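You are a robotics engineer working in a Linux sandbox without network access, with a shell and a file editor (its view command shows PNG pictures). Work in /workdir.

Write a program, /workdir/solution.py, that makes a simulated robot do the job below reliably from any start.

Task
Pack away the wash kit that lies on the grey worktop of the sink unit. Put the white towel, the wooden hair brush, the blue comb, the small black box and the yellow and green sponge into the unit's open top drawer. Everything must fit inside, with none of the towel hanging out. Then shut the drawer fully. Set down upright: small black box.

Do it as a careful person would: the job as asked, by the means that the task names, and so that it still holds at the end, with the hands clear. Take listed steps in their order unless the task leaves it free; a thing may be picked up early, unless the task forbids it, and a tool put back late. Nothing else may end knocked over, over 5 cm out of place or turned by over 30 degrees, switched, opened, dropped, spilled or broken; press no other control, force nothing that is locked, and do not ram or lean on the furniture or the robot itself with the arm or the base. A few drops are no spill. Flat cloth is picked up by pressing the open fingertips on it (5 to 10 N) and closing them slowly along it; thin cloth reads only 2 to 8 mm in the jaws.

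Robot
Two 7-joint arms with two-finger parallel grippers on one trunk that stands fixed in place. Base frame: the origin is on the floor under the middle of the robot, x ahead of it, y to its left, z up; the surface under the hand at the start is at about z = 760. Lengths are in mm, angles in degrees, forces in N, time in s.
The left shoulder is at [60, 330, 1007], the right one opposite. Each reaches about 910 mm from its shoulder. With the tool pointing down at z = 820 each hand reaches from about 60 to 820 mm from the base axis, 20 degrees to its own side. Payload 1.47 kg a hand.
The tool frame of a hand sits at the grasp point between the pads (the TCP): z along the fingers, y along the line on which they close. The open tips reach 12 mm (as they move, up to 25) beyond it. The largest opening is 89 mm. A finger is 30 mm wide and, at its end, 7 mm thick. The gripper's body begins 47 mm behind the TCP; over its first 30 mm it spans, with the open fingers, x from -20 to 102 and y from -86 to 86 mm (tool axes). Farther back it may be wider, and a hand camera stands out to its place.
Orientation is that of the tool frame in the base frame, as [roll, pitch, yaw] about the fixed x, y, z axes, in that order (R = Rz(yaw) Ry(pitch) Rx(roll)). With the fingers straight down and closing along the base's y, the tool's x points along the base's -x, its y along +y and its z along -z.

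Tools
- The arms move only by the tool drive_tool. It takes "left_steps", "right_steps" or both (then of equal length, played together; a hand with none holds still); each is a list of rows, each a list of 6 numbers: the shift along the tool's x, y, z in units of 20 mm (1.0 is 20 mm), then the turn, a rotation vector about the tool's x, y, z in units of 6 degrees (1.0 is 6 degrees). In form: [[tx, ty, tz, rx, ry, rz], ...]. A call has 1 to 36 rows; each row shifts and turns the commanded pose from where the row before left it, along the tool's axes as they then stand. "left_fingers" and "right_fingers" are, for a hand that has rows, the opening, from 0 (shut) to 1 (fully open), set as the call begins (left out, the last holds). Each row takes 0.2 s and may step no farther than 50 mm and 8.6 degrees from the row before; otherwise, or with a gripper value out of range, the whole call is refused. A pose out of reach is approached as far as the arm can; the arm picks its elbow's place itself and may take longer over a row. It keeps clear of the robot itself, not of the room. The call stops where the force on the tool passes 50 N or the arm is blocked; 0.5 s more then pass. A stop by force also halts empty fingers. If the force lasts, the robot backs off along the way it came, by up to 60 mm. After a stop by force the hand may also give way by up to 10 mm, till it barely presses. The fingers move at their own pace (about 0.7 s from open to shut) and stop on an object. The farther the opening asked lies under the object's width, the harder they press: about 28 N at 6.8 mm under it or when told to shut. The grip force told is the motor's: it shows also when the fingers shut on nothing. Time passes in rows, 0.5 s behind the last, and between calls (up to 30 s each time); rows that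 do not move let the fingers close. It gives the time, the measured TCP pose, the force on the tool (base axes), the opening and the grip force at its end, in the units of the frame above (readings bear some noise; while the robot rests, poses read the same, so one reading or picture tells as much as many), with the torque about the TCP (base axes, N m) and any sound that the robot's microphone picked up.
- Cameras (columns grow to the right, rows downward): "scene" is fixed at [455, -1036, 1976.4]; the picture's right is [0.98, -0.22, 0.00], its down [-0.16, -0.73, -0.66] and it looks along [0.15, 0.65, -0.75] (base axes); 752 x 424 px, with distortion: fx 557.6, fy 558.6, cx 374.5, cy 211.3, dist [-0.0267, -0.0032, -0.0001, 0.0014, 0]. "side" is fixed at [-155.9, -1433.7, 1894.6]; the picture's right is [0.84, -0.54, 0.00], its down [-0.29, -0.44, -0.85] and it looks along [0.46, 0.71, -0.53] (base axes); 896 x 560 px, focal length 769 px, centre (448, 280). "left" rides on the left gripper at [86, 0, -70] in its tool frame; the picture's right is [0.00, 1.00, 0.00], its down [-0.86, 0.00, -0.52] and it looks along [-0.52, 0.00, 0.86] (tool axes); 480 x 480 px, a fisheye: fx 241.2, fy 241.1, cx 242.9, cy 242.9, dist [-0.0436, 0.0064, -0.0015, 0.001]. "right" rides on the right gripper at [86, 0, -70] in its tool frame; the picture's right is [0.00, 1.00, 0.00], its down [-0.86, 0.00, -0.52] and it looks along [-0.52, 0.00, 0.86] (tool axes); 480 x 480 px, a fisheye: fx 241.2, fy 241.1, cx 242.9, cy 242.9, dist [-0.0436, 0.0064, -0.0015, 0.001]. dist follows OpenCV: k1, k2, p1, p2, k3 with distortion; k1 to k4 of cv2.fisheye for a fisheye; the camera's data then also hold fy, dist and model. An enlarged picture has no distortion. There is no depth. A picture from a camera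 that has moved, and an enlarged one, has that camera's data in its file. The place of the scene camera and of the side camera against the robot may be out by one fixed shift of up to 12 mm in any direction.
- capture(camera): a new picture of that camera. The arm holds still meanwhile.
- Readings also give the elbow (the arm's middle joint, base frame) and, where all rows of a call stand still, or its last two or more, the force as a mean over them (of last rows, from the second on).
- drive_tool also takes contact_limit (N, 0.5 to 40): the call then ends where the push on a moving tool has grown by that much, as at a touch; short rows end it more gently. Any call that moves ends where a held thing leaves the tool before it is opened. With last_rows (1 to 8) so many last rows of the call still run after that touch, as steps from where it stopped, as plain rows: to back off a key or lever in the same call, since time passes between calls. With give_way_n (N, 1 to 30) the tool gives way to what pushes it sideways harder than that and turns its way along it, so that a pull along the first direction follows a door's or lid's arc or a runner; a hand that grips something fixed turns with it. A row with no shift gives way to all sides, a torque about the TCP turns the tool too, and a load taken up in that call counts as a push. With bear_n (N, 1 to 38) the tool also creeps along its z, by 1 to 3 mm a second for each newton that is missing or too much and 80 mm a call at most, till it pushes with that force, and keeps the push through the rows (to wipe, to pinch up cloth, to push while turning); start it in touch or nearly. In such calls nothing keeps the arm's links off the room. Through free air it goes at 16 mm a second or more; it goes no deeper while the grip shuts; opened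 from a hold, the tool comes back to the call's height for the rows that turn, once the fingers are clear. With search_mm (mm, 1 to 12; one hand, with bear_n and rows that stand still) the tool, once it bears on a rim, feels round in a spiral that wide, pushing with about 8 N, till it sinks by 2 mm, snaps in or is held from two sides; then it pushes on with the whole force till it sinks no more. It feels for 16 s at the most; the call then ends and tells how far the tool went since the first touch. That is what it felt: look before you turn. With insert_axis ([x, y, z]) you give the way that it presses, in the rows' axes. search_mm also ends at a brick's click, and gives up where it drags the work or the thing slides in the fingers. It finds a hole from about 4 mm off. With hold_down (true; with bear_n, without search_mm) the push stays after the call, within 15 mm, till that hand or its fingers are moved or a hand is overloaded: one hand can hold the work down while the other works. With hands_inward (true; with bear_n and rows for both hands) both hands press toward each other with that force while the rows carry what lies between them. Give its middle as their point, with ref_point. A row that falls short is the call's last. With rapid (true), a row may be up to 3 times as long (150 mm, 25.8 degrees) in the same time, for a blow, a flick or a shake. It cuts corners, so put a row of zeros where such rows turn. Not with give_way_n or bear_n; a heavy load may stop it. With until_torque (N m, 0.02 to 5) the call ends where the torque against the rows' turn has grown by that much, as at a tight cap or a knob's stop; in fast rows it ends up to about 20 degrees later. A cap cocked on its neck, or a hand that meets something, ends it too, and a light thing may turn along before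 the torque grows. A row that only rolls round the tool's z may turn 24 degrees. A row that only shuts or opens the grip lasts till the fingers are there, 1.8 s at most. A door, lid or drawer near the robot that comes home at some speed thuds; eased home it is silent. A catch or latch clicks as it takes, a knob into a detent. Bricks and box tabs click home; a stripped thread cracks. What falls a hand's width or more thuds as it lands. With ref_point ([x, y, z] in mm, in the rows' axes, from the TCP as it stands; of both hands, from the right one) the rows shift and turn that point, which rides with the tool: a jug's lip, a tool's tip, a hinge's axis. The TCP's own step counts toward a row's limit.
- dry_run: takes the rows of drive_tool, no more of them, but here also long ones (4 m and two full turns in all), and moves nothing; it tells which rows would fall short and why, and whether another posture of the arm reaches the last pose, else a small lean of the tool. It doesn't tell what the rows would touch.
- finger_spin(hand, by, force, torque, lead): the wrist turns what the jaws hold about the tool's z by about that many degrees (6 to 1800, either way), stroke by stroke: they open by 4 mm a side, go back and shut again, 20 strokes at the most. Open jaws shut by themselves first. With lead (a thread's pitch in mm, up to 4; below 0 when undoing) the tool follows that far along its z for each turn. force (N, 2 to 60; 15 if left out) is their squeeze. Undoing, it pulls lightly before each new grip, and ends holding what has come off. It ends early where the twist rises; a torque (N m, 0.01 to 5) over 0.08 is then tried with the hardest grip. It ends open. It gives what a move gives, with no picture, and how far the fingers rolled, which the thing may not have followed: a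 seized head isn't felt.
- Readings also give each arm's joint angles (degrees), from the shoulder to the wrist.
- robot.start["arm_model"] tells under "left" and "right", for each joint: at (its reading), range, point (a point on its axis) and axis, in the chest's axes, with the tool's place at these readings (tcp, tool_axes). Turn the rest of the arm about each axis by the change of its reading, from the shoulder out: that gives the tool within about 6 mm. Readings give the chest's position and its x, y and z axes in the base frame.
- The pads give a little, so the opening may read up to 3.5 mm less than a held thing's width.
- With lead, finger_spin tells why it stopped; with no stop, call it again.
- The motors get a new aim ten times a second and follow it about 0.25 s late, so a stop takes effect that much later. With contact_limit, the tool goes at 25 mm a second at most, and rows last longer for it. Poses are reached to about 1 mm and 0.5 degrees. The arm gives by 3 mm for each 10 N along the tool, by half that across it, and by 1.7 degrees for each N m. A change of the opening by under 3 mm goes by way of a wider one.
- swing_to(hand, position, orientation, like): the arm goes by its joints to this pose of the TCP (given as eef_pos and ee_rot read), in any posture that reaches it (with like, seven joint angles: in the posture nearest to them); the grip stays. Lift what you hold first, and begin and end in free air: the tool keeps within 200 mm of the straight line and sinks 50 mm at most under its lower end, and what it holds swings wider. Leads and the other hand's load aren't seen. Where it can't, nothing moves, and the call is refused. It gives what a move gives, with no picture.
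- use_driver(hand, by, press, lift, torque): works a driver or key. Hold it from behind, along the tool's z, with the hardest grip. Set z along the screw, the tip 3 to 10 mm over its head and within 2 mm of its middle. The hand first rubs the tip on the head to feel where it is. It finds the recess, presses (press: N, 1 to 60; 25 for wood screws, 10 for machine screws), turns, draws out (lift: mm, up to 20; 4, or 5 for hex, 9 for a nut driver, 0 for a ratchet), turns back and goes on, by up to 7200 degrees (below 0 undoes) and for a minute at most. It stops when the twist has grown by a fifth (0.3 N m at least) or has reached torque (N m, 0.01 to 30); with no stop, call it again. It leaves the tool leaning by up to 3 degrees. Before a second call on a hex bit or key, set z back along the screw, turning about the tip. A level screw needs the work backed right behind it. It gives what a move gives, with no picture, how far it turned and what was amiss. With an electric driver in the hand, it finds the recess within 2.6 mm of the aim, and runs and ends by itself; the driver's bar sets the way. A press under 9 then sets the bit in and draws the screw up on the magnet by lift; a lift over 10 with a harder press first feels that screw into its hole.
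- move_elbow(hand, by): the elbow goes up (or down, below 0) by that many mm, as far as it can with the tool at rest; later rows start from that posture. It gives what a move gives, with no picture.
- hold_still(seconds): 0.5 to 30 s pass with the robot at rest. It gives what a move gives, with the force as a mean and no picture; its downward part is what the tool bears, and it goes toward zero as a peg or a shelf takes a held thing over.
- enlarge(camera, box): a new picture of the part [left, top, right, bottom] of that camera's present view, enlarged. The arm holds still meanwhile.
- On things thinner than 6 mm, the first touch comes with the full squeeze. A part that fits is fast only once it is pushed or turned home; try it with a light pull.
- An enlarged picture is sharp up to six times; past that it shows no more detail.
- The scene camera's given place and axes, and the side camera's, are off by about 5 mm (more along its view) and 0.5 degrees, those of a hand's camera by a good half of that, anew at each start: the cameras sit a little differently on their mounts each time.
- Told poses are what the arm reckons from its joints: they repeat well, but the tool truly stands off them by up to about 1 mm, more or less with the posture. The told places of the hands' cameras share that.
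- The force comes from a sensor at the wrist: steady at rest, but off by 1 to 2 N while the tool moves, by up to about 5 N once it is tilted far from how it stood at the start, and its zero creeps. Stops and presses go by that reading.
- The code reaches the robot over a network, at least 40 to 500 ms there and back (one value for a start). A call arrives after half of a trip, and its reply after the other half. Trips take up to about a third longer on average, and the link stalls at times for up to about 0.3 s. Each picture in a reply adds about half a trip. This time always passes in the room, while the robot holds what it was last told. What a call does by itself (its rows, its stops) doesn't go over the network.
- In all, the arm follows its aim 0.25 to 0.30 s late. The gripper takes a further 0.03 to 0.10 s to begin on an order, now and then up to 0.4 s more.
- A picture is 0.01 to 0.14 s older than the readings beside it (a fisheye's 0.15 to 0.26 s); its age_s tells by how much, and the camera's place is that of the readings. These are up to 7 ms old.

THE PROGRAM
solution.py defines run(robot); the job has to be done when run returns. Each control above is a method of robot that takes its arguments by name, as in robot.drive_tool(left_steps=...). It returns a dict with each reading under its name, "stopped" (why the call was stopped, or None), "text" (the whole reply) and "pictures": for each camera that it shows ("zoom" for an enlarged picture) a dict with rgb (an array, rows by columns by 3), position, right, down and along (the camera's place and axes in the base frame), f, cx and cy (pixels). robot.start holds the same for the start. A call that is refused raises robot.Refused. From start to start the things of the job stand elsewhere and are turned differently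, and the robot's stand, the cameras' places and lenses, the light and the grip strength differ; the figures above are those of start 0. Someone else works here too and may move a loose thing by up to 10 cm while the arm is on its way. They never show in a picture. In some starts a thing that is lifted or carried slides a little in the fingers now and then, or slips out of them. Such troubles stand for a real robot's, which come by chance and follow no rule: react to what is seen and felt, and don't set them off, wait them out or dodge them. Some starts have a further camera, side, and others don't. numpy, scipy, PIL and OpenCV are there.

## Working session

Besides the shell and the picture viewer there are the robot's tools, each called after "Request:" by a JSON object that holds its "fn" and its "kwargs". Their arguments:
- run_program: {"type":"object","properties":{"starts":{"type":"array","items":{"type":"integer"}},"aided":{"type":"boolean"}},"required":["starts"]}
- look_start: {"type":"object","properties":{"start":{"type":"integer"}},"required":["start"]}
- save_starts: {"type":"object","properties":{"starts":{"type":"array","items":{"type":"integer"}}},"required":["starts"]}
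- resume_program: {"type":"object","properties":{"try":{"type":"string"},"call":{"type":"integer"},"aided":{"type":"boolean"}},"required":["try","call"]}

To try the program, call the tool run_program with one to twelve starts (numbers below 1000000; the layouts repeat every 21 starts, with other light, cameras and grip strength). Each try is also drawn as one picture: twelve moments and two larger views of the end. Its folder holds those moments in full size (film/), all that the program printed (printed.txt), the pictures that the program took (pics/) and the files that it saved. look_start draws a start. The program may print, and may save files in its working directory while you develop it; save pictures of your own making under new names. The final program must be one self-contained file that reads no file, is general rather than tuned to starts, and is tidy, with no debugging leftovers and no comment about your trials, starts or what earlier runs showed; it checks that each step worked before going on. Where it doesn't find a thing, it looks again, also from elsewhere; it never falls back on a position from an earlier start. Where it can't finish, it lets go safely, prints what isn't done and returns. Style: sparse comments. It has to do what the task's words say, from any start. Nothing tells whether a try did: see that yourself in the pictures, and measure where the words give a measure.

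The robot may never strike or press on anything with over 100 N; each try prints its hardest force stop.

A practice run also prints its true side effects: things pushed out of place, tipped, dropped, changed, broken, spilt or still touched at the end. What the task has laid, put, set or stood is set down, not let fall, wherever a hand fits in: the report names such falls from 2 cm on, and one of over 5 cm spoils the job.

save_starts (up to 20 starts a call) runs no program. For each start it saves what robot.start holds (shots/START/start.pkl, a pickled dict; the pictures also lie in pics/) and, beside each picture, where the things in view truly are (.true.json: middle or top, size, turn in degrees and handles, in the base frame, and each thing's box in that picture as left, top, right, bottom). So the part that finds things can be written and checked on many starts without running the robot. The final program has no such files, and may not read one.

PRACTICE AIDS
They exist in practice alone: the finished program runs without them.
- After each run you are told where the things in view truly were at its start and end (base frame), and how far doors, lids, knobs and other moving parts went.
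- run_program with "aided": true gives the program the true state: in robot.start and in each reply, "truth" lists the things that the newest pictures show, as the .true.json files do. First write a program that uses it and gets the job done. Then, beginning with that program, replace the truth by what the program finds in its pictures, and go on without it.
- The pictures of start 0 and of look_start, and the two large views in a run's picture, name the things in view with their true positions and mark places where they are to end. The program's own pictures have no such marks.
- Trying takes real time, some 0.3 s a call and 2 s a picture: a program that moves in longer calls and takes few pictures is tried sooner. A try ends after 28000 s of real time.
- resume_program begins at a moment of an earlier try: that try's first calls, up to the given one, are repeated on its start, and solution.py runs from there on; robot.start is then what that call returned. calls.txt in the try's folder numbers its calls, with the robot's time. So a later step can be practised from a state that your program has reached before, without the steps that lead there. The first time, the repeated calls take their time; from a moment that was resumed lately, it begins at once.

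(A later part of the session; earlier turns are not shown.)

```bash
cd /workdir; cat src/60_plan.py
```

```text
SLOTS = {"brush": (-200, -50), "box": (-200, 100), "comb": (-112, -52), "sponge": (-112, 94)}
TOWEL, PINCH_OPENING, RELEASE, SKIM = (332.0, 175.0), 62.0, 13.0, 12.0


def tip_drop(width, tilt):
    """How far the fingertips' lowest corner lies under the TCP."""
    return tip_reach(width) * np.cos(np.radians(tilt)) + 15 * np.abs(np.sin(np.radians(tilt)))


def column(place, radius, low, high):
    return (*place[:2], (low + high) / 2, radius, radius, (high - low) / 2, 0, radius)


def holds(thing, flip):
    """Ways to take a thing: turn of the hand, offset along the jaws, width in the jaws, tips' height, cost."""
    length, width, _ = thing.size
    if flip:
        return [(turn, 4 * np.sign(flip) * np.cos(np.radians(turn)), width, 3, 0) for turn in (0, 180)]
    if thing.name == "box":
        return [(turn, shift, length if turn % 180 else width, height, 2 * abs(shift) + height)
                for turn in (0, 90, 180, 270) for shift in (0, -8, 8) for height in (6, 14)]
    options = {"brush": [(-10, width, 8, 0), (12, width, 8, 10), (-72, HANDLE_WIDTH, 8, 14), (-100, HANDLE_WIDTH, 8, 40)],
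               "comb": [(shift, width, 0, abs(shift) ** 2 / 90) for shift in (0, -25, 25, -50, 50)],
               "sponge": [(shift, width, 5, abs(shift) / 2) for shift in (0, -20, 20)]}[thing.name]
    if thing.name == "comb" and thing.overhangs:
        along, across = heading(thing.yaw)
        options.append((-(thing.place[0] + 24 + 40 * abs(across)) / along, width, -14, -100))
    return [(turn, *option) for turn in (0, 180) for option in options]


@dataclass
class Move:
    """How a hand comes from `hover` to `grasp`, and carries the thing, `held` square in its jaws, along `path` to `goal`."""
    hand: str
    hover: np.ndarray
    grasp: np.ndarray
    opening: float
    width: float
    depth: float = 0.0
    held: Thing = None
    path: list = None
    goal: Thing = None


class Planner:
    """What is known of the room, and moves that keep clear of it."""

    def __init__(self, arms):
        self.arms, self.things = arms, {}
        self.jug, self.heap, self.box_up = None, np.zeros((0, 2)), np.array([0.0, 0.0, 1.0])

    def toppled(self, thing):
        return thing.name == "box" and (not thing.stands or self.box_up is not None and self.box_up[2] < -0.5)

    def stowed(self, thing):
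        return thing.in_drawer and not self.toppled(thing)

    @property
    def hands(self):
        return sorted(SHOULDER, key=lambda hand: np.linalg.norm(self.arms.shoulder(hand)[:2] - (100, 50)))

    def surfaces(self):
        unit = self.arms.unit
        return [block(*unit.worktop()[0]), block((PANEL_IN - unit.pull, -WALL_OUT, 730), (INNER_BACK - unit.pull, WALL_OUT, FLOOR))]

    def jug_blocks(self):
        if self.jug is None:
            return []
        u, v = self.jug
        return [column(self.jug, (JUG_FOOT + JUG_RIM) / 2 + 5, TOP, TOP + JUG_HEIGHT / 2),
                column((u + 3, v), JUG_RIM + 8, TOP + JUG_HEIGHT / 2, TOP + JUG_HEIGHT + 4),
                block((u - JUG_HANDLE - 5, v - 17, TOP + 20), (u, v + 17, TOP + JUG_HEIGHT))]

    def obstacles(self, skip=()):
        unit = self.arms.unit
        blocks = [block(*part) for part in unit.drawer()]
        blocks += [block((TOP_BACK, -900, 0), (900, TOP_LEFT, 2500)), block((0, PANEL_HALF + 40, 0), (TOP_BACK, TOP_LEFT, TOP_UNDER)),
                   block((300, 500, TOP), (TOP_BACK, 780, 1300)), column(unit.point((0, 0, 0)), 45, 0, 2000)]
        blocks += [column(self.arms.shoulder(hand), 75, 0, 1070) for hand in SHOULDER]
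        return blocks + self.jug_blocks() + [part for thing in self.things.values() if thing.name not in skip for part in thing.blocks()]

    def finger_gap(self, poses, width, blocks):
        fingers = hand_spheres(round(width))[0]
        return (gaps(in_space(poses, fingers), blocks) - fingers[:, 3]).min(1)

    def body_gap(self, hand, poses, width, blocks):
        rest = hand_spheres(round(width))[1]
        forearm, radius = self.arms.forearm(hand, poses)
        points = np.concatenate([in_space(poses, rest), forearm], 1)
        return (gaps(points, blocks) - np.r_[rest[:, 3], [radius] * forearm.shape[1]]).min(1)

    def gap(self, hand, poses, width, blocks):
        return np.minimum(self.finger_gap(poses, width, blocks), self.body_gap(hand, poses, width, blocks))

    def free(self, hand, waypoints, width, margin=14.0):
        """Whether the empty hand can follow the waypoints while it takes this opening; their ends may lie nearer to things."""
        poses = along(waypoints)
        if not self.arms.reaches(hand, poses[1:], 4).all():
            return False
        ramp = 4.0 * np.arange(len(poses)) - 1
        for opening in (width, self.arms.width(hand)):
            gap = self.gap(hand, poses, opening, self.obstacles() + self.surfaces())
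            least = np.clip(min(gap[0], gap[-1]) - 1, 5, margin)
            if np.any(gap < np.minimum(gap[0] + ramp, gap[-1] + ramp[::-1]).clip(None, least)):
                return False
        return True

    def route(self, hand, goal, width):
        """Waypoints for the empty hand to the goal, or None."""
        start, shoulder = self.arms.aim[hand], self.arms.shoulder(hand)

        def level(pose, z):
            return raised(pose, max(z - pose[2], 0))

        def drawn_in(pose):
            way = pose[:2] - shoulder[:2]
            place = shoulder[:2] + way * np.clip(np.linalg.norm(way), 400, 540) / np.linalg.norm(way)
            return np.r_[place, np.clip(pose[2], 1090, 1200), pose[3], np.clip(pose[4], 0, 20), 0]

        options = [[]]
        for z in (max(start[2], goal[2]), 1010, 1090):
            options += [[level(start, z)], [level(goal, z)], [level(start, z), level(goal, z)]]
        middle = drawn_in((start + goal) / 2)
        for via in ([drawn_in(start)], [drawn_in(goal)], [drawn_in(start), drawn_in(goal)], [drawn_in(start), middle, drawn_in(goal)]):
            options += [via, [level(start, 990), *via], [*via, level(goal, 990)], [level(start, 990), *via, level(goal, 990)]]
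        for via in options:
            if self.free(hand, [start, *via, goal], width) and self.arms.feasible(hand, [*via, goal]):
                return [*via, goal]
        return None

    def park(self, hand):
        place = self.arms.unit.point(np.add(SHOULDER[hand], (250, np.sign(SHOULDER[hand][1]) * 230, 170)))
        return np.r_[place, self.arms.azimuth(hand, place), 0, 0]

    def viewpoints(self, hand, target, distance, turn=0.0):
        """Poses from which the hand's camera looks at the target, the best first."""
        blocks = self.obstacles() + self.surfaces()
        for lean, off in itertools.product((0, 10, -10, 20, -20, 30, 40), (turn, turn / 2, 0)):
            yaw = self.arms.azimuth(hand, target) + off
            pose = np.r_[target, yaw, CAMERA_LEAN + lean, 0]
            pose[:3] -= distance * np.r_[np.sin(np.radians(lean)) * heading(yaw), -np.cos(np.radians(lean))]
            pose[:3] -= tool_axes(pose) @ CAMERA_PLACE
            if self.arms.reaches(hand, pose, -5)[0] and self.gap(hand, pose, OPEN, blocks)[0] > 25:
                yield pose

    def label_views(self, hand, box, normal):
        """Poses from which the hand's camera sees the side of the box that has this normal, the best first."""
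        blocks = self.obstacles() + self.surfaces()
        foot = box.world(np.array([0, 0, 6])) + 19 * normal
        for slope, distance, off, tilt in itertools.product((1.3, 1.9, 2.8), (220, 290), (0, -40, 40), (CAMERA_LEAN, 10, 50)):
            way = (normal + [0, 0, slope]) / np.hypot(1, slope)
            pose = np.r_[foot + distance * way, self.arms.azimuth(hand, foot) + off, tilt, 0]
            pose[:3] -= tool_axes(pose) @ CAMERA_PLACE
            _, down, ahead = CAMERA_AXES @ (-way @ tool_axes(pose))
            in_sight = ahead > 0.72 and down < 0.35 and gaps(foot + np.outer(np.arange(0, 200, 6), way), blocks).min() > 0
            if in_sight and self.arms.reaches(hand, pose, -5)[0] and self.gap(hand, pose, OPEN, blocks)[0] > 20:
                yield pose

    @staticmethod
    def hovers(poses, back=55.0, up=45.0):
        hovers = np.array(poses, float)
        hovers[..., :3] += [0, 0, up] - back * tool_axes(poses)[..., 2]
        return hovers

    def lifted(self, hand, pose, by):
        """The pose raised, and drawn toward the shoulder as far as the arm's reach asks."""
        inward = -heading(self.arms.azimuth(hand, pose))
        options = raised(pose, by) + np.outer([0, 10, 20, 35], np.r_[inward, 0, 0, 0, 0])
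        return options[np.argmax(self.arms.reaches(hand, options))]

    def withdrawn(self, hand, pose, width):
        """Where the open hand goes after letting go: up if it can, else back from the worktop's edge."""
        by, blocks = 100 if pose[2] < TOP + 60 else 30, self.surfaces()[:1]
        options = [self.lifted(hand, pose - [back, 0, 0, 0, 0, 0], by * share) for share in (1, 0.5) for back in (0, 40, 80)]
        return max(options, key=lambda end: min(self.gap(hand, np.linspace(pose, end, 6)[1:], width, blocks).min(), 5))

    def grasps(self, hand, thing, skews, tilts, flip):
        """Grasps that are in reach and clear of the rest, the best first."""
        rows = np.array([(*hold, skew, tilt) for hold in holds(thing, flip) for skew in skews for tilt in tilts])
        turn, shift, width, height, cost, skew, tilt = rows.T
        places = thing.world(np.c_[(shift * heading(turn % 180)).T, 0 * shift])
        poses = np.c_[places, thing.yaw + turn + skew, tilt, 0 * tilt]
        pad = [(-np.clip(t, -12, 12), 0, tip_reach(w)) if thing.name == "comb" else (0, 0, tip_reach(w) - 12)
               for t, w in zip(tilt, width)]
        poses[:, :2] -= np.einsum("nij,nj->ni", tool_axes(poses), pad)[:, :2]
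        poses[:, 2] += height + [tip_drop(w, t) for w, t in zip(width, tilt)]
        poses = self.arms.unwound(hand, poses)
        hovers = self.hovers(poses)
        cost = cost + np.abs(tilt) + 2 * np.abs(skew) + np.abs(poses[:, 3] - self.arms.azimuth(hand, poses)) / 12
        cost += np.maximum(self.arms.stretch(hand, hovers) - REACH_MAX + 15, 0) / 2
        usable = np.flatnonzero(self.arms.reaches(hand, poses) & self.arms.reaches(hand, hovers))
        others, queue = self.obstacles((thing.name,)), [(cost[k], k, None) for k in usable]
        heapq.heapify(queue)
        while queue:
            price, k, move = heapq.heappop(queue)
            if move:
                yield move
                continue
            way = np.linspace(poses[k], hovers[k], 6)
            for spare in (26, 15):
                opening = min(width[k] + spare + abs(skew[k]) * 0.6 + skew[k] ** 2 / 150, OPEN)
                gap = min(self.finger_gap(way, opening, others).min() + 2, self.finger_gap(way, opening, thing.blocks()).min() + 4,
                          *[self.body_gap(hand, way, w, others + self.surfaces()).min() for w in (opening, width[k])],
                          self.body_gap(hand, way, width[k], thing.blocks()).min() + 3,
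                          self.finger_gap(way, opening, self.surfaces()).min() + 2 if height[k] < 0 else 100)
                if gap > 6:
                    price += max(14 - gap, 0) + (26 - spare) / 2 + max(35 - self.gap(hand, way, opening, self.jug_blocks()).min(), 0)
                    yaw = thing.yaw + skew[k]
                    held = thing.moved(places[k, :2] - shift[k] * heading(yaw + turn[k] % 180), yaw, thing.base)
                    heapq.heappush(queue, (price, k, Move(hand, hovers[k], poses[k], opening, width[k], max(-height[k], 0), held)))
                    break

    def neighbours(self, thing, in_drawer):
        """What the thing must keep clear of; the sponge may lie on the comb."""
        return self.obstacles((thing.name, "comb") if thing.name == "sponge" and in_drawer else (thing.name,))

    def spots(self, thing, region):
        """Free places for the thing, as rows of u, v, yaw and cost, the best first."""
        pull, yaws = self.arms.unit.pull, range(0, 360, 30)
        if region == "drawer":
            home = np.add(SLOTS[thing.name], (350 - pull, 0))
            us, vs = home[0] + np.arange(-120, 121, 10), home[1] + np.arange(-240, 241, 10)
            us, vs = us[(us > INNER_FRONT - pull) & (us < -40)], vs[np.abs(vs) < WALL_IN]
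        elif region == "edge":
            home, us, vs, yaws = np.array([28, np.clip(thing.place[1], -40, 40)]), [28], np.arange(-130, 131, 10), (0, 180)
        else:
            home, us, vs = np.array([75, 20]), np.arange(75, 300, 25), np.arange(-130, 300, 25)
        spots = np.array(list(itertools.product(us, vs, yaws, [0])), float)
        spots[:, 3] = np.linalg.norm(spots[:, :2] - home, axis=1)
        footprint = thing.footprint()
        middle = (footprint.min(0) + footprint.max(0)) / 2
        poses = np.c_[spots[:, :2], np.full(len(spots), (FLOOR if region == "drawer" else TOP) + 2), spots[:, 2], 0 * spots[:, :2]]
        points = in_space(poses, footprint - middle)
        spots[:, :2] = in_space(poses, -middle[None])[:, 0, :2]
        margin = gaps(points, self.neighbours(thing, region == "drawer")).min(1)
        if region == "drawer":
            good = (margin > 9) & (points[..., 0].max(1) < -15)
            spots[:, 3] += 400 * (gaps(points, self.obstacles((thing.name,))) < 3).mean(1)
            if len(self.heap):
                covered = (cKDTree(self.heap).query(points[..., :2], distance_upper_bound=8)[0] < 8).mean(1)
                spots[:, 3] += covered * (2000 if thing.name == "box" else 150)
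        elif region == "edge":
            good = margin > 25
        else:
            good = (margin > 35) & (points[..., 0].min(1) > 25) & (points[..., 1].min(1) > TOP_RIGHT + 25)
            good &= points[..., 1].max(1) < SINK_RIM[1] - 15
        spots = spots[good]
        return spots[np.argsort(spots[:, 3])]

    def carry(self, move, spots, base, limit, flip):
        """Fill in the way from the grasp to a spot that costs at most `limit` more than the best; `flip` tips the thing by a quarter turn."""
        hand, thing, arms = move.hand, move.held, self.arms
        size = thing.size[::-1] if flip else thing.size
        centre = (thing.world(np.array([0, 0, thing.size[2] / 2])) - move.grasp[:3]) @ tool_axes(move.grasp)
        poses = np.tile(move.grasp, (len(spots), 1))
        poses[:, 3] += spots[:, 2] - thing.yaw
        poses[:, 4] += flip
        poses[:, :3] = np.c_[spots[:, :2], np.full(len(spots), base + size[2] / 2 + move.depth)] - tool_axes(poses) @ centre
        poses = arms.unwound(hand, poses)
        twist = np.abs(poses[:, 3] - arms.azimuth(hand, poses))
        cost = spots[:, 3] + (np.abs(wrap(poses[:, 3] - 90, 180)) if base == FLOOR else twist)
        usable = (cost < cost.min() + limit) & arms.reaches(hand, poses) & arms.reaches(hand, raised(poses, TOP + 40 - base))
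        usable &= arms.wrist_bent(hand, poses, 30)
        cost += (np.abs(poses[:, 3] - move.grasp[3]) + twist) / 12
        if base == TOP:
            usable &= arms.reaches(hand, poses * [1, 1, 1, 1, 0.1, 0] + [0, 0, 100, 0, 0, 0])
        others, surfaces, opening = self.neighbours(thing, base == FLOOR), self.surfaces(), min(move.width + RELEASE, OPEN)

        def has_room(k):
            way = np.linspace(poses[k], raised(poses[k], TOP + 40 - base), 7)
            return (self.finger_gap(way[:3], opening, others).min() > 5 and self.finger_gap(way[0], move.width, surfaces)[0] > -0.5
                    and self.body_gap(hand, way, opening, others + surfaces).min() > 7)

        for k in itertools.islice(filter(has_room, sorted(np.flatnonzero(usable), key=lambda k: cost[k])[:150]), 4):
            for path in self.carry_paths(move, poses[k], base, flip):
                if self.carries(move, along(path[:-1])):
                    return replace(move, path=path, goal=Thing(thing.name, spots[k, :2], spots[k, 2], base, size))
        return None

    def carries(self, move, poses):
        """Whether the hand and its load keep clear of everything at these poses."""
        thing = move.held
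        outline = np.vstack([thing.footprint() + [0, 0, z] for z in (0, thing.size[2])])
        load = in_space(poses, (thing.world(outline) - move.grasp[:3]) @ tool_axes(move.grasp))
        blocks = self.obstacles((thing.name,)) + self.surfaces()
        low = load[load[..., 2] < FLOOR + 35]
        if len(low) and len(self.heap) and cKDTree(self.heap).query(low[:, :2])[0].min() < 8:
            return False
        return (self.arms.reaches(move.hand, poses, 3).all() and self.arms.wrist_bent(move.hand, poses, 22).all()
                and gaps(load, blocks).min() > 6 and self.gap(move.hand, poses, move.width, blocks).min() > 4)

    def carry_paths(self, move, goal, base, flip):
        """Ways from the grasp to the goal: low ones first, and into or out of the drawer only over the worktop's front edge."""
        thing = move.held
        heights = [thing.base + SKIM, FLOOR + 52] if thing.in_drawer and base == FLOOR else [] if flip else [TOP + SKIM, TOP + 42]
        backs, sideways = ((0, 50, 100), (0,)) if thing.in_drawer else ((0,), (0, -60, 60, -120, 120))
        for height, back, aside, share in itertools.product(heights + [TOP + 65], backs, sideways, (0.5, 1, 0)):
            height += move.depth
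            clear = raised(move.grasp, min(FLOOR + 52, height) - thing.base)
            path = [clear, clear - [back, 0, 0, 0, 0, 0]] if thing.in_drawer else []
            start = self.lifted(move.hand, move.grasp - [back, 0, 0, 0, 0, 0], height - thing.base)
            end = raised(goal, height - base - move.depth)
            via = start + share * (end - start)
            via[:3] = (start[:3] + end[:3]) / 2
            if (base == FLOOR) != thing.in_drawer:
                outer = start if base == FLOOR else end
                via[:2] = min(outer[0], 70), np.clip(outer[1], -90, 90)
            detour = (start + via) / 2 if base == FLOOR else via
            detour[:2] += aside * heading(bearing(via - start) + 90)
            if aside and (self.arms.unit.support(detour) != TOP or detour[0] < 30):
                continue
            path += [start, *[detour] * bool(aside), via]
            endings = [[end]]
            if base == FLOOR and height > TOP:
                above = raised(goal, 30 if len(self.things) == len(SIZES) else PANEL_TOP + 12 - FLOOR)
                endings = [[np.r_[u, end[1:]], above] for u in (-80, -115) if u > end[0] + 20] + [[end, above]]
            for ending in endings:
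                way = [*path, *ending, goal]
                yield [pose for pose, last in zip(way, [move.grasp] + way) if np.abs(pose - last).max() > 1]

    def moves(self, thing, may_shift):
        """Moves into the drawer or, where that helps and is allowed, to a handier place on the worktop; the best first."""
        leaning, skews = range(-35, 76, 5), (0, -10, 10, -20, 20) + (-35, 35, -50, 50) * (thing.name == "brush")
        fetch = [("worktop", skews, leaning, np.inf, 0)] * may_shift
        if self.toppled(thing):
            stages = [("worktop", (0,), (55, 50), np.inf, -90), ("worktop", (0,), (-35, -40), np.inf, 90), *fetch]
        else:
            stages = [("drawer", (0,), range(-10, 21, 5), 45, 0), *fetch * (not thing.in_drawer), ("drawer", (0,), leaning, np.inf, 0)]
            if thing.name == "comb" and may_shift and not thing.in_drawer:
                stages = stages[::2] if thing.overhangs else [("edge", skews, leaning, np.inf, 0), *fetch, *stages[::2]]
        spots = {region: self.spots(thing, region) for region in {stage[0] for stage in stages}}
        for hand, (region, skews, tilts, limit, flip) in itertools.product(self.hands, stages):
            places = spots[region]
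            if region == "worktop" and not flip:
                gain = np.linalg.norm(thing.place - (75, 20)) - np.linalg.norm(places[:, :2] - (75, 20), axis=1)
                places = places[(gain > 30) | (np.abs(wrap(places[:, 2] - thing.yaw, 180)) > 40) | thing.in_drawer]
            for grasp in itertools.islice(self.grasps(hand, thing, skews, tilts, flip), 10 * bool(len(places))):
                if not flip or self.box_up is None or flip * heading(grasp.grasp[3]) @ self.box_up[:2] > -45:
                    if move := self.carry(grasp, places, FLOOR if region == "drawer" else TOP, limit, flip):
                        yield move

    def pinches(self, hand, points, base):
        """Pinches of the towel that covers these points, each with its way to the drawer, the best first."""
        arms, tree = self.arms, cKDTree(points)
        rim = cv2.convexHull(np.float32(points))[:, 0]
        places = points[np.unique(np.round(points / 12), axis=0, return_index=True)[1]]
        hang = np.linalg.norm(places[:, None] - rim, axis=2).max(1)
        if len(places) * 12 ** 2 < 0.85 * np.prod(TOWEL):
            hang = np.minimum(hang + np.hypot(*TOWEL) / 2, TOWEL[0])
        k, off, tilt = np.array(list(itertools.product(range(len(places)), (0, -25, 25, -90, 90), range(0, 31, 5)))).T
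        poses = np.c_[places[k], base + 4 + tip_drop(PINCH_OPENING, tilt), arms.azimuth(hand, places[k]) + off, tilt, 0 * tilt]
        poses[:, :2] -= (tool_axes(poses) @ [-8, 0, tip_reach(PINCH_OPENING)])[:, :2]
        pads = plane_grid([-24, 0, 22], np.array([-1, 0, 1]) * (PINCH_OPENING / 2 + 16), tip_reach(PINCH_OPENING)).reshape(-1, 3)
        outside = (tree.query(in_space(poses, pads)[..., :2], distance_upper_bound=4)[0] > 4).sum(1)
        hovers = self.hovers(poses)
        cost = hang[k] + 5 * tilt + np.abs(off) / 3 + 80 * outside + np.maximum(arms.stretch(hand, hovers) - REACH_MAX + 15, 0)
        usable = np.flatnonzero(arms.reaches(hand, poses) & arms.reaches(hand, hovers) & (outside < 5))
        others = self.obstacles()
        for i in sorted(usable, key=lambda i: cost[i])[:400]:
            way = np.linspace(poses[i], hovers[i], 5)
            if min(self.gap(hand, way, width, others).min() for width in (PINCH_OPENING, 5)) > 8:
                path = self.towel_path(hand, poses[i], hang[k[i]])
                if path:
                    yield Move(hand, hovers[i], poses[i], PINCH_OPENING, 5.0, path=path)

    def towel_path(self, hand, pinch, hang):
        """Up until the towel hangs free, over the drawer, and down into its rear."""
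        arms, blocks = self.arms, self.obstacles() + self.surfaces()
        height, front = TOP + hang + 55, INNER_FRONT - arms.unit.pull
        inward = -heading(arms.azimuth(hand, pinch))
        tops = [np.r_[pinch[:2] + shift * inward, height, pinch[3], tilt, 0]
                for shift in (0, 30, 60, 100) for tilt in np.arange(pinch[4], 61, 5)]
        for top in [top for top in tops if arms.reaches(hand, top, -4)[0]][:2]:
            for yaw, tilt in itertools.product((0, -20, 20), (30, 20, 10)):
                yaw = arms.unwound(hand, [0, 0, 0, yaw, 0, 0])[3]
                low = np.array([front * 0.42, 0, FLOOR + 150, yaw, tilt, 0])
                end = np.array([front * 0.25, 0, FLOOR + 52, yaw, 35, 0])
                path = [self.lifted(hand, pinch, 50), top, raised(low, height - low[2]), low, end]
                poses = along(path)
                if arms.reaches(hand, poses, 2).all() and self.gap(hand, poses, 44, blocks).min() > 7:
                    return path
        return None

    def tuck(self, hand, place, opening):
        """A stroke of the fingertips just over the drawer's floor, from `place` to the worktop's edge."""
        blocks = self.obstacles()
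        for inward, yaw, (depth, lean), tilt in itertools.product((0, 15, 30, 50), (0, -20, 20), ((-8, 50), (-45, 35)), (25, 10, 0, -15)):
            v, yaw = place[1] - np.sign(place[1]) * inward, self.arms.unwound(hand, [0, 0, 0, yaw, 0, 0])[3]
            way = np.linspace([place[0], v, 0, yaw, tilt, 0], [depth, v, 0, yaw, lean, 0], 7)
            way[:, :2] -= (tool_axes(way) @ [15, 0, tip_reach(opening)])[:, :2]
            way[:, 2] = FLOOR + 3 + tip_drop(opening, way[:, 4])
            above, back = raised(way[0], 150), raised(way[-1] - [70, 0, 0, 0, 15, 0], 60)
            poses = along([above, *way, back])
            if self.arms.reaches(hand, poses).all() and self.gap(hand, poses, opening, blocks + self.surfaces()[:1]).min() > 6:
                return above, way, back
        return None

    def pushes(self, hand):
        """Poses with the shut fingertips on the drawer's front, and how far each can push it, the best first."""
        arms, pull = self.arms, self.arms.unit.pull
        rows = np.array(list(itertools.product((0,), (-165, -140, 0, 140, 165), (790, 825, 858), range(0, 360, 30),
                                               range(0, 76, 15), range(-75, 76, 15))), float)
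        ahead = tool_axes(rows)[..., 2]
        rows = rows[(ahead[:, 0] > 0.4) & (ahead[:, 2] < -0.2) & ((rows[:, 1] != 0) | (rows[:, 2] > 830))]
        fingers = hand_spheres(0)[0]
        rows[:, 0] = PANEL_OUT - pull - (in_space(rows, fingers)[..., 0] + fingers[:, 3]).max(1)
        rows = arms.unwound(hand, rows)
        strokes = np.linspace(-30, pull + 8, 12)
        reach = np.array([arms.reaches(hand, rows + [stroke, 0, 0, 0, 0, 0], -4) for stroke in strokes]).cumprod(0).sum(0)
        twist = np.abs(rows[:, 3] - arms.azimuth(hand, rows + [pull / 2, 0, 0, 0, 0, 0]))
        cost = twist / 3 + rows[:, 4] / 2 + np.abs(rows[:, 5]) + np.abs(rows[:, 1]) / 20
        drawer, fixed = self.obstacles()[:5], self.obstacles()[5:] + self.surfaces()[:1]
        found = []
        for k in sorted(np.flatnonzero(reach > 6), key=lambda k: cost[k]):
            if self.body_gap(hand, rows[k], 0, drawer)[0] > 10 and self.finger_gap(rows[k], 0, drawer[1:])[0] > 8:
                way = rows[k] + np.outer(strokes[:reach[k]], [1, 0, 0, 0, 0, 0])
                count = np.cumprod(self.gap(hand, way, 0, fixed) > np.interp(strokes[:reach[k]], [pull - 60, pull + 8], [30, 2])).sum()
                if count == len(strokes) or count > 6 and pull > 200:
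                    found.append((cost[k] - 6 * count, rows[k], strokes[count - 1]))
        return [(pose, stroke) for _, pose, stroke in sorted(found, key=lambda entry: entry[0])]
```

```bash
cd /workdir; cat src/70_job.py
```

```text
NAMES = {"towel": "the towel", "brush": "the hair brush", "comb": "the comb", "box": "the black box", "sponge": "the sponge"}
DRAWER_ZOOM = [110, 110, 370, 370]


class Job:
    def __init__(self, robot):
        self.arms = Arms(robot)
        self.plan = Planner(self.arms)
        self.hand, self.load = None, None
        self.packed, self.fallen, self.touched, self.shut = set(), set(), False, False
        self.towel, self.empty_drawer, self.label_sought = np.zeros((0, 2)), None, None

    def use(self, hand):
        if self.hand not in (None, hand):
            self.park(self.hand)
        self.hand = hand
        self.arms.tidy_posture(hand)

    def reach(self, hand, pose, width=OPEN, then=()):
        """Bring the empty hand to the pose, provided that the arm can go on from there through `then`."""
        self.use(hand)
        there = np.abs(self.arms.aim[hand] - pose).max() < 0.5 and abs(self.arms.width(hand) - width) < 3
        route = [pose] if there else self.plan.route(hand, pose, width)
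        log("reach", hand, pose, route and len(route), self.arms.reading[hand + "_joint angles"])  #dbg
        if not route or len(then) and not self.arms.feasible(hand, [*route, *then]):
            log("not feasible", hand, pose, bool(route))  #dbg
            return False
        if not there:
            self.arms.go(hand, route, width=width)
        return True

    def park(self, hand):
        route = self.plan.route(hand, self.plan.park(hand), self.arms.width(hand))
        log("park", hand, route and len(route))  #dbg
        if not route:
            raise Trouble(f"no way to draw back the {hand} arm")
        self.arms.go(hand, route)

    def look_from(self, target, distance, turn=0.0, zoom=None):
        for hand in self.plan.hands:
            for pose in itertools.islice(self.plan.viewpoints(hand, np.array(target, float), distance, turn), 4):
                if self.reach(hand, pose):
                    return self.arms.picture(hand, zoom)
        raise Trouble("no place to look from")

    def scene(self, view, drawer_play=80):
        view = view.placed(self.arms.unit)
        if view.hand:
            self.set_pull(drawer_pull(view, self.arms.unit, drawer_play))
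        return Colours(view, self.arms.unit)

    def set_pull(self, pull):
        shift = np.array([self.arms.unit.pull - pull, 0])
        self.arms.unit = replace(self.arms.unit, pull=pull)
        self.plan.heap = self.plan.heap + shift
        for name, thing in self.plan.things.items():
            self.plan.things[name] = replace(thing, place=thing.place + shift * thing.in_drawer)

    def note(self, scene):
        """Update what is known of the things from this picture; gives those that it shows."""
        things, seen = self.plan.things, {}
        for name in SIZES:
            thing, old = scene.find(name, things), things.get(name)
            shift = np.linalg.norm(thing.place - old.place) if thing and old else 0
            if thing and thing.error < (4.8 if shift < 160 else 3):
                seen[name] = thing
                if not old or thing.error < old.error + 0.5 or shift > 6 * thing.error:
                    things[name] = thing
        log_seen(self, seen)  #dbg
        return seen

    def find_unit(self):
        robot = self.arms.robot
        views = [View(picture, name if name in SHOULDER else None) for name, picture in robot.start["pictures"].items()]
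        for _ in range(3):
            fits = [fit_unit([view for view in views if view.hand], guess) for guess in unit_guesses(views)]
            unit, agree, share = max(fits, key=lambda fit: fit[1])
            log("unit", [unit.x, unit.y, unit.yaw, unit.pull], agree, share * 100)  #dbg
            if share > 0.55 and agree > 80:
                self.arms.set_unit(unit)
                return views
            for hand, way in (("left", -1), ("right", 1)):
                self.arms.drive(hand, [[0, 0, 0, 0, 0, way]] * 8 + [[0] * 6] * 2)
                views.append(self.arms.picture(hand))
        raise Trouble("the sink unit was not found")

    def survey(self):
        views = self.find_unit()
        self.park(self.plan.hands[1])
        views.append(self.look_from(self.drawer_middle(), 390))
        empty_drawer = self.arms.picture(self.hand, DRAWER_ZOOM)
        views += [self.look_from((220, 200, TOP), 380, 25), self.look_from((280, -60, TOP), 380, -25)]
        near = [view for view in views if view.hand]
        fits = [fit_unit(near, self.arms.unit.shifted(by), (8, 5, 4)) for by in range(-24, 25, 8)]
        unit, agree, share = max(fits, key=lambda fit: fit[1])
        log("unit", [unit.x, unit.y, unit.yaw, unit.pull], agree, share * 100, unit.mounts[self.hand] * 10)  #dbg
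        self.arms.set_unit(unit)
        self.empty_drawer, *scenes = [self.scene(view, drawer_play=0) for view in [empty_drawer, *views]]
        self.plan.jug = find_jug(scenes)
        log("jug", self.plan.jug)  #dbg
        for scene in scenes[-3:]:
            self.note(scene)
        self.towel = towel_on_worktop(scenes[-1])
        for name in SIZES:
            if name not in self.plan.things:
                self.search(name)

    def drawer_middle(self):
        return (INNER_FRONT - self.arms.unit.pull) / 2, 0, FLOOR + 20

    def search(self, name):
        """Look for a thing from one place after another."""
        spots = [((180, 120, TOP), 360, 0), (self.drawer_middle(), 330, 0), ((300, 220, TOP), 280, -25), ((280, -60, TOP), 300, 25),
                 ((90, 250, TOP), 260, 25), ((90, -60, TOP), 260, -25), (self.drawer_middle(), 300, 45)]
        for spot in spots:
            if name in self.note(self.scene(self.look_from(*spot))):
                return self.plan.things[name]
        return None

    def zoom_on(self, hand, view, thing, half):
        middle = thing.world(np.array([0, 0, thing.size[2] / 2]))
        col, row = view.placed(self.arms.unit).project(middle).clip(half, np.array(view.size) - half - 1).astype(int).tolist()
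        return self.arms.picture(hand, [col - half, row - half, col + half, row + half])

    def close_look(self, hand, thing):
        """The thing as the hand's camera sees it from where it is, or None."""
        self.plan.things[thing.name] = thing
        view = self.arms.picture(hand)
        seen = self.note(self.scene(view)).get(thing.name)
        if thing.name == "box":
            zoom = self.note(self.scene(self.zoom_on(hand, view, seen or thing, 80))).get("box")
            seen = next((fit for fit in (zoom, seen) if fit and fit.error < 3.5), None)
        self.plan.things[thing.name] = seen
        if not seen:
            del self.plan.things[thing.name]
        return seen

    def check_box(self, box):
        """After a fall, find out from the words on its side where the box's top points."""
        plan, hand = self.plan, self.hand
        if plan.box_up is not None and (abs(plan.box_up[2]) > 0.5) != box.stands:
            plan.box_up = None
        if plan.box_up is not None or self.label_sought is not None and np.linalg.norm(self.label_sought - box.place) < 6:
            return
        self.label_sought, normal = box.place, box_axis(box, 0)
        for side in (1, -1) if abs(normal[2]) < 0.5 else ():
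            poses = itertools.islice(plan.label_views(hand, box, side * normal), 4)
            if plan.box_up is None and any(self.reach(hand, pose) for pose in poses):
                view = self.zoom_on(hand, self.arms.picture(hand), box, 48)
                plan.box_up = read_label(view.placed(self.arms.unit), box, side)
        log("box up", plan.box_up)  #dbg

    def settled(self, thing):
        if thing and thing.name == "box":
            self.check_box(thing)
        return bool(thing) and self.plan.stowed(thing)

    def lower(self, hand, pose, beyond, limit):
        """Go straight down to the pose and a little beyond, until something is touched; gives the height over the pose."""
        stopped = None
        if self.arms.aim[hand][2] > pose[2] + 14:
            stopped = self.arms.move(hand, [raised(pose, 12)], step=5, contact_limit=limit)
        if not stopped:
            stopped = self.arms.move(hand, [raised(pose, -beyond)], step=2.5, contact_limit=limit)
        log("lower", self.arms.aim[hand][2] - pose[2], self.arms.force(hand), self.arms.width(hand), (stopped or "")[:70])  #dbg
        return self.arms.aim[hand][2] - pose[2], bool(stopped)

    def back_off(self, hand, move):
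        self.arms.fingers(hand, move.opening)
        self.arms.go(hand, [move.hover])

    def approach(self, move):
        """Bring the open fingers down round the thing; false if they meet something on the way."""
        hand, near = move.hand, move.grasp + (move.hover - move.grasp) * 0.14
        self.touched = True
        self.arms.go(hand, [move.hover], width=move.opening)
        if self.arms.move(hand, [near], step=5, contact_limit=4):
            log("approach stopped", self.arms.aim[hand] - move.grasp, self.arms.force(hand))  #dbg
            return False
        return True

    def pinch(self, move):
        hand = move.hand
        if not self.approach(move) and self.arms.aim[hand][2] > move.grasp[2] + 70:
            return False
        self.arms.picture(hand)  #dbg
        self.lower(hand, np.r_[self.arms.aim[hand][:2], move.grasp[2:]], 10, 3)
        self.arms.fingers(hand, move.opening, 3, bear_n=7)
        for width in (49, 36, 22, 9, 0):
            self.arms.fingers(hand, width, 2, bear_n=7)
        self.arms.fingers(hand, 0, 2)
        log("pinched", self.arms.measured(hand), self.arms.width(hand) * 10, self.arms.force(hand))  #dbg
        return 1.2 < self.arms.width(hand) < 24

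    def carry_towel(self, move):
        hand = move.hand
        self.arms.aim[hand] = self.arms.measured(hand)
        stopped = self.arms.move(hand, move.path[:3], step=22)
        if not stopped and self.arms.width(hand) > 1.2:
            self.arms.fingers(hand, None, 4)
            stopped = self.arms.move(hand, move.path[3:], step=18)
        log("towel carried", self.arms.measured(hand), self.arms.width(hand) * 10, self.arms.force(hand), stopped)  #dbg
        self.arms.fingers(hand, 44)
        if self.arms.aim[hand][2] < TOP:
            self.arms.go(hand, [move.path[3], raised(move.path[3], 70)], step=25)

    def move_towel(self, points, base):
        hand = self.plan.hands[0]
        for move in itertools.islice(self.plan.pinches(hand, points, base), 8):
            if self.reach(hand, move.hover, move.opening, [move.grasp, *move.path]):
                break
        else:
            raise Trouble("the towel is out of reach")
        log("pinch", move.grasp, move.path[1])  #dbg
        if base == TOP:
            seen = towel_on_worktop(self.scene(self.arms.picture(hand)), strict=0)
            pads = in_space(move.grasp, np.array([[-8, y * move.opening / 2, 20] for y in (-1, 1)]))[0, :, :2]
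            if not len(seen) or min(cv2.pointPolygonTest(cv2.convexHull(np.float32(seen)), tuple(pad), True) for pad in pads) < -6:
                log("towel not under the hand", len(seen) * 9 / 1000)  #dbg
                return
        if self.pinch(move):
            self.carry_towel(move)
        else:
            self.back_off(hand, move)

    def look_into_drawer(self):
        """The drawer from above, and whether anything lies over its rim."""
        scene = self.scene(self.look_from(self.drawer_middle(), 390, zoom=DRAWER_ZOOM))
        self.plan.heap, over = towel_in_drawer(scene, self.empty_drawer)
        log("heap", len(self.plan.heap) * 9 / 1000, len(self.plan.heap) and [self.plan.heap.min(0), self.plan.heap.max(0)], over)  #dbg
        return scene, over

    def tuck_towel(self):
        """Push the towel to the drawer's rear, stroke by stroke, to leave bare floor for the rest."""
        hand, count = self.hand, np.inf
        for _ in range(3):
            ahead = self.plan.heap[self.plan.heap[:, 0] < -90]
            if not 30 < len(ahead) < 0.7 * count:
                return
            count = len(ahead)
            way = self.plan.tuck(hand, (ahead[:, 0].min() - 15, np.average(ahead[:, 1], weights=-80 - ahead[:, 0])), 56)
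            if not way or not self.reach(hand, way[0], 56, [*way[1][::2], way[2]]):
                return
            _, steps, back = way
            self.arms.go(hand, [raised(steps[0], 70)])
            if self.lower(hand, steps[0], 0, 4)[0] < 10:
                stopped = self.arms.move(hand, steps[[2, 4, 6]], step=10)
                log("tucked", self.arms.measured(hand), self.arms.force(hand), stopped)  #dbg
                self.arms.go(hand, [back])
            self.arms.go(hand, [raised(self.arms.aim[hand], 120)])
            self.look_into_drawer()

    def pack_towel(self):
        for attempt in range(7):
            if len(self.towel):
                self.move_towel(self.towel, TOP)
            middle = self.towel.mean(0) if len(self.towel) else (200, 100 * (-1) ** attempt)
            self.towel = towel_on_worktop(self.scene(self.look_from((*np.multiply(middle, 0.8), TOP), 400)))
            log("towel left", len(self.towel) * 9 / 1000)  #dbg
            if len(self.towel):
                continue
            over_rim = self.look_into_drawer()[1]
            if len(self.plan.heap) and over_rim:
                self.move_towel(self.plan.heap, FLOOR)
            elif len(self.plan.heap):
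                self.tuck_towel()
                return True
        return False

    def grip(self, move, thing, check):
        """Close on the thing; false if it isn't there or isn't held as planned."""
        hand, arms = move.hand, self.arms
        if not self.approach(move):
            return False
        if thing.name == "comb" and not move.depth:
            height, touched = self.lower(hand, raised(move.grasp, -3), 6 + (thing.base - FLOOR) * thing.in_drawer, 3)
            if not touched or height > (20 if thing.in_drawer else 4):
                return False
            arms.go(hand, [raised(arms.aim[hand], tip_drop(move.width, move.grasp[4]) - tip_drop(move.opening, move.grasp[4]))])
        elif arms.move(hand, [move.grasp], step=4, contact_limit=4):
            return False
        if check and not self.scene(arms.picture(hand)).confirms(thing):
            log("not confirmed")  #dbg
            return False
        arms.fingers(hand, move.width - 22 if thing.name == "sponge" else 0)
        log("grip", thing.name, arms.measured(hand) - move.grasp, arms.width(hand), arms.reading[hand + "_gripper_force"], arms.force(hand))  #dbg
        return self.holds(move, thing)

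    def holds(self, move, thing):
        width, force = self.arms.width(move.hand), self.arms.reading[move.hand + "_gripper_force"]
        return force > 2 and (thing.name == "sponge" or -7 < width - move.width < 14)

    def set_down(self, move, thing):
        """Carry the thing to its goal and let go once it rests there; false if it was lost or found no rest."""
        hand, arms, goal = move.hand, self.arms, move.path[-1]
        self.load, box_up = move, self.plan.box_up
        if thing.name == "box":
            self.plan.box_up = self.label_sought = None
        stopped = arms.move(hand, move.path[:1], step=12) or arms.move(hand, move.path[1:-1], step=25)
        log("carried", arms.measured(hand), arms.width(hand), arms.reading[hand + "_gripper_force"], arms.force(hand), stopped)  #dbg
        log_held(self, move, thing)  #dbg
        height = np.inf
        for limit in (5, 12):
            if self.holds(move, thing) and height > 12:
                if np.abs(arms.aim[hand] - goal)[:2].max() > 15:
                    raise Trouble(f"{NAMES[thing.name]} did not get to its place")
                height = self.lower(hand, goal, 8, limit)[0]
        rested = self.holds(move, thing) and height < 20
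        if rested and thing.name == "box" and box_up is not None:
            self.plan.box_up = tool_axes(goal) @ (box_up @ tool_axes(move.grasp))
        self.release()
        return rested

    def release(self):
        hand, arms, width = self.load.hand, self.arms, min(self.load.width + RELEASE, OPEN)
        self.load = None
        arms.fingers(hand, width)
        arms.go(hand, [self.plan.withdrawn(hand, arms.aim[hand], width)], step=20)

    def let_go(self):
        """After trouble: put down whatever is held, back where it was taken, and lift the hand."""
        arms, move = self.arms, self.load
        try:
            if move:
                way = [move.grasp, *move.path]
                passed = np.argmin([np.linalg.norm(pose[:3] - arms.aim[move.hand][:3]) for pose in way])
                arms.move(move.hand, way[max(passed, 1):0:-1], step=20)
                self.lower(move.hand, move.grasp, 8, 5)
                self.release()
            elif self.hand and arms.aim[self.hand][2] < TOP + 60:
                arms.go(self.hand, [self.plan.withdrawn(self.hand, arms.aim[self.hand], arms.width(self.hand))], step=20)
        except (Trouble, arms.robot.Refused) as trouble:
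            print("Could not draw back:", trouble)

    def get_ready(self, thing, may_shift, skip=0):
        """Hover over the thing for the best move that the arm can carry through."""
        moves = self.plan.moves(thing, may_shift)
        passed = list(itertools.islice(moves, skip))
        for move in itertools.chain(itertools.islice(moves, 8), passed):
            if self.reach(move.hand, move.hover, move.opening, [move.grasp, *move.path]):
                return move
        log("no move", thing.name)  #dbg
        return None

    def pack(self, name):
        """Bring the thing into the drawer; one that has slipped is picked up again and set down, where the hand fits in."""
        plan, shifts, doubted, failed = self.plan, 0, False, []
        for _ in range(14):
            thing = plan.things.get(name) or self.search(name)
            move = thing and self.get_ready(thing, shifts < 3)
            if not move:
                if not thing or doubted:
                    break
                doubted = True
                del plan.things[name]
                continue
            seen = self.close_look(move.hand, thing)
            if self.settled(seen) and name not in self.fallen:
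                return True
            if not seen or np.linalg.norm(seen.place - thing.place) > 30:
                continue
            repeats = sum(np.linalg.norm(place - seen.place) < 8 for place in failed)
            move = self.get_ready(seen, shifts < 3, 2 * max(repeats - 1, 0))
            if not move:
                break
            log("move", name, move.grasp, move.opening, move.path[0][2] - move.grasp[2], move.path[-1], len(move.path))  #dbg
            if not self.grip(move, seen, check=not repeats):
                failed.append(seen.place)
                self.back_off(move.hand, move)
                continue
            self.fallen.add(name)
            if self.set_down(move, seen):
                self.fallen.discard(name)
                shifts += not move.goal.in_drawer and move.goal.size == seen.size
            if self.settled(self.close_look(move.hand, move.goal)) and name not in self.fallen:
                return True
        return self.settled(plan.things.get(name))

    def push_drawer(self):
        """One stroke on the drawer's front; true once it has met its stop."""
        arms, pull = self.arms, self.arms.unit.pull
        arms.fingers(self.hand, 0)
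        options = ((hand, pose, stroke) for hand in self.plan.hands for pose, stroke in self.plan.pushes(hand)[:12])
        for hand, pose, stroke in options:
            before, end = pose - [30, 0, 0, 0, 0, 0], pose + [stroke, 0, 0, 0, 0, 0]
            if self.reach(hand, before, 0, [end]):
                break
        else:
            raise Trouble("no way to push the drawer")
        log("push", hand, pose, stroke, arms.reading[hand + "_joint angles"])  #dbg
        home = pose[0] + pull
        stopped = arms.move(hand, [np.r_[min(end[0], home - 15), end[1:]]], step=5, contact_limit=28)
        log("pushed", arms.measured(hand), arms.force(hand), stopped)  #dbg
        if not stopped and end[0] > home:
            stopped = arms.move(hand, [end + [16, 0, 0, 0, 0, 0]], step=2, contact_limit=14)
        clicked = "click" in arms.reading["text"]
        self.set_pull(float(np.clip(home - arms.measured(hand)[0], 0, pull)))
        log("pushed", arms.unit.pull * 10, arms.force(hand), stopped and stopped[:40], clicked)  #dbg
        arms.go(hand, [np.r_[max(before[0], arms.aim[hand][0] - 110), before[1:]]], step=20)
        return bool(stopped or clicked) and arms.unit.pull < (12 if clicked else 5)

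    def shut_drawer(self):
        self.plan.things.clear()
        for _ in range(5):
            shut = self.attempt(self.push_drawer)
            if shut:
                return True
            if shut is None and self.arms.unit.pull > 100:
                self.scene(self.look_from(self.drawer_middle(), 390), drawer_play=300)
        return False

    def inspect(self):
        """Take off the list whatever no longer lies in the drawer as it should."""
        scene, over_rim = self.look_into_drawer()
        seen, self.touched = self.note(scene), False
        if over_rim:
            self.packed.discard("towel")
        for name in [name for name in SIZES if name in self.packed]:
            thing = seen.get(name) or self.search(name)
            if thing and not self.plan.stowed(thing):
                self.packed.discard(name)

    def attempt(self, step, *arguments):
        try:
            return step(*arguments)
        except (Trouble, self.arms.robot.Refused) as trouble:
            print("Trouble:", trouble)
            self.let_go()
            return None

    def work(self):
        self.survey()
        for _ in range(3):
            for name in NAMES:
                if name not in self.packed and (self.attempt(self.pack_towel) if name == "towel" else self.attempt(self.pack, name)):
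                    self.packed.add(name)
            if self.touched:
                self.inspect()
            if len(self.packed) == len(NAMES):
                self.shut = self.shut_drawer()
                return


def run(robot):
    job = Job(robot)
    log_start(job)  #dbg
    job.attempt(job.work)
    missing = [f"{words} is not packed" for name, words in NAMES.items() if name not in job.packed]
    missing += [] if job.shut else ["the drawer is not shut"]
    print("Not done: " + "; ".join(missing) if missing else "The wash kit is packed and the drawer is shut.")
```

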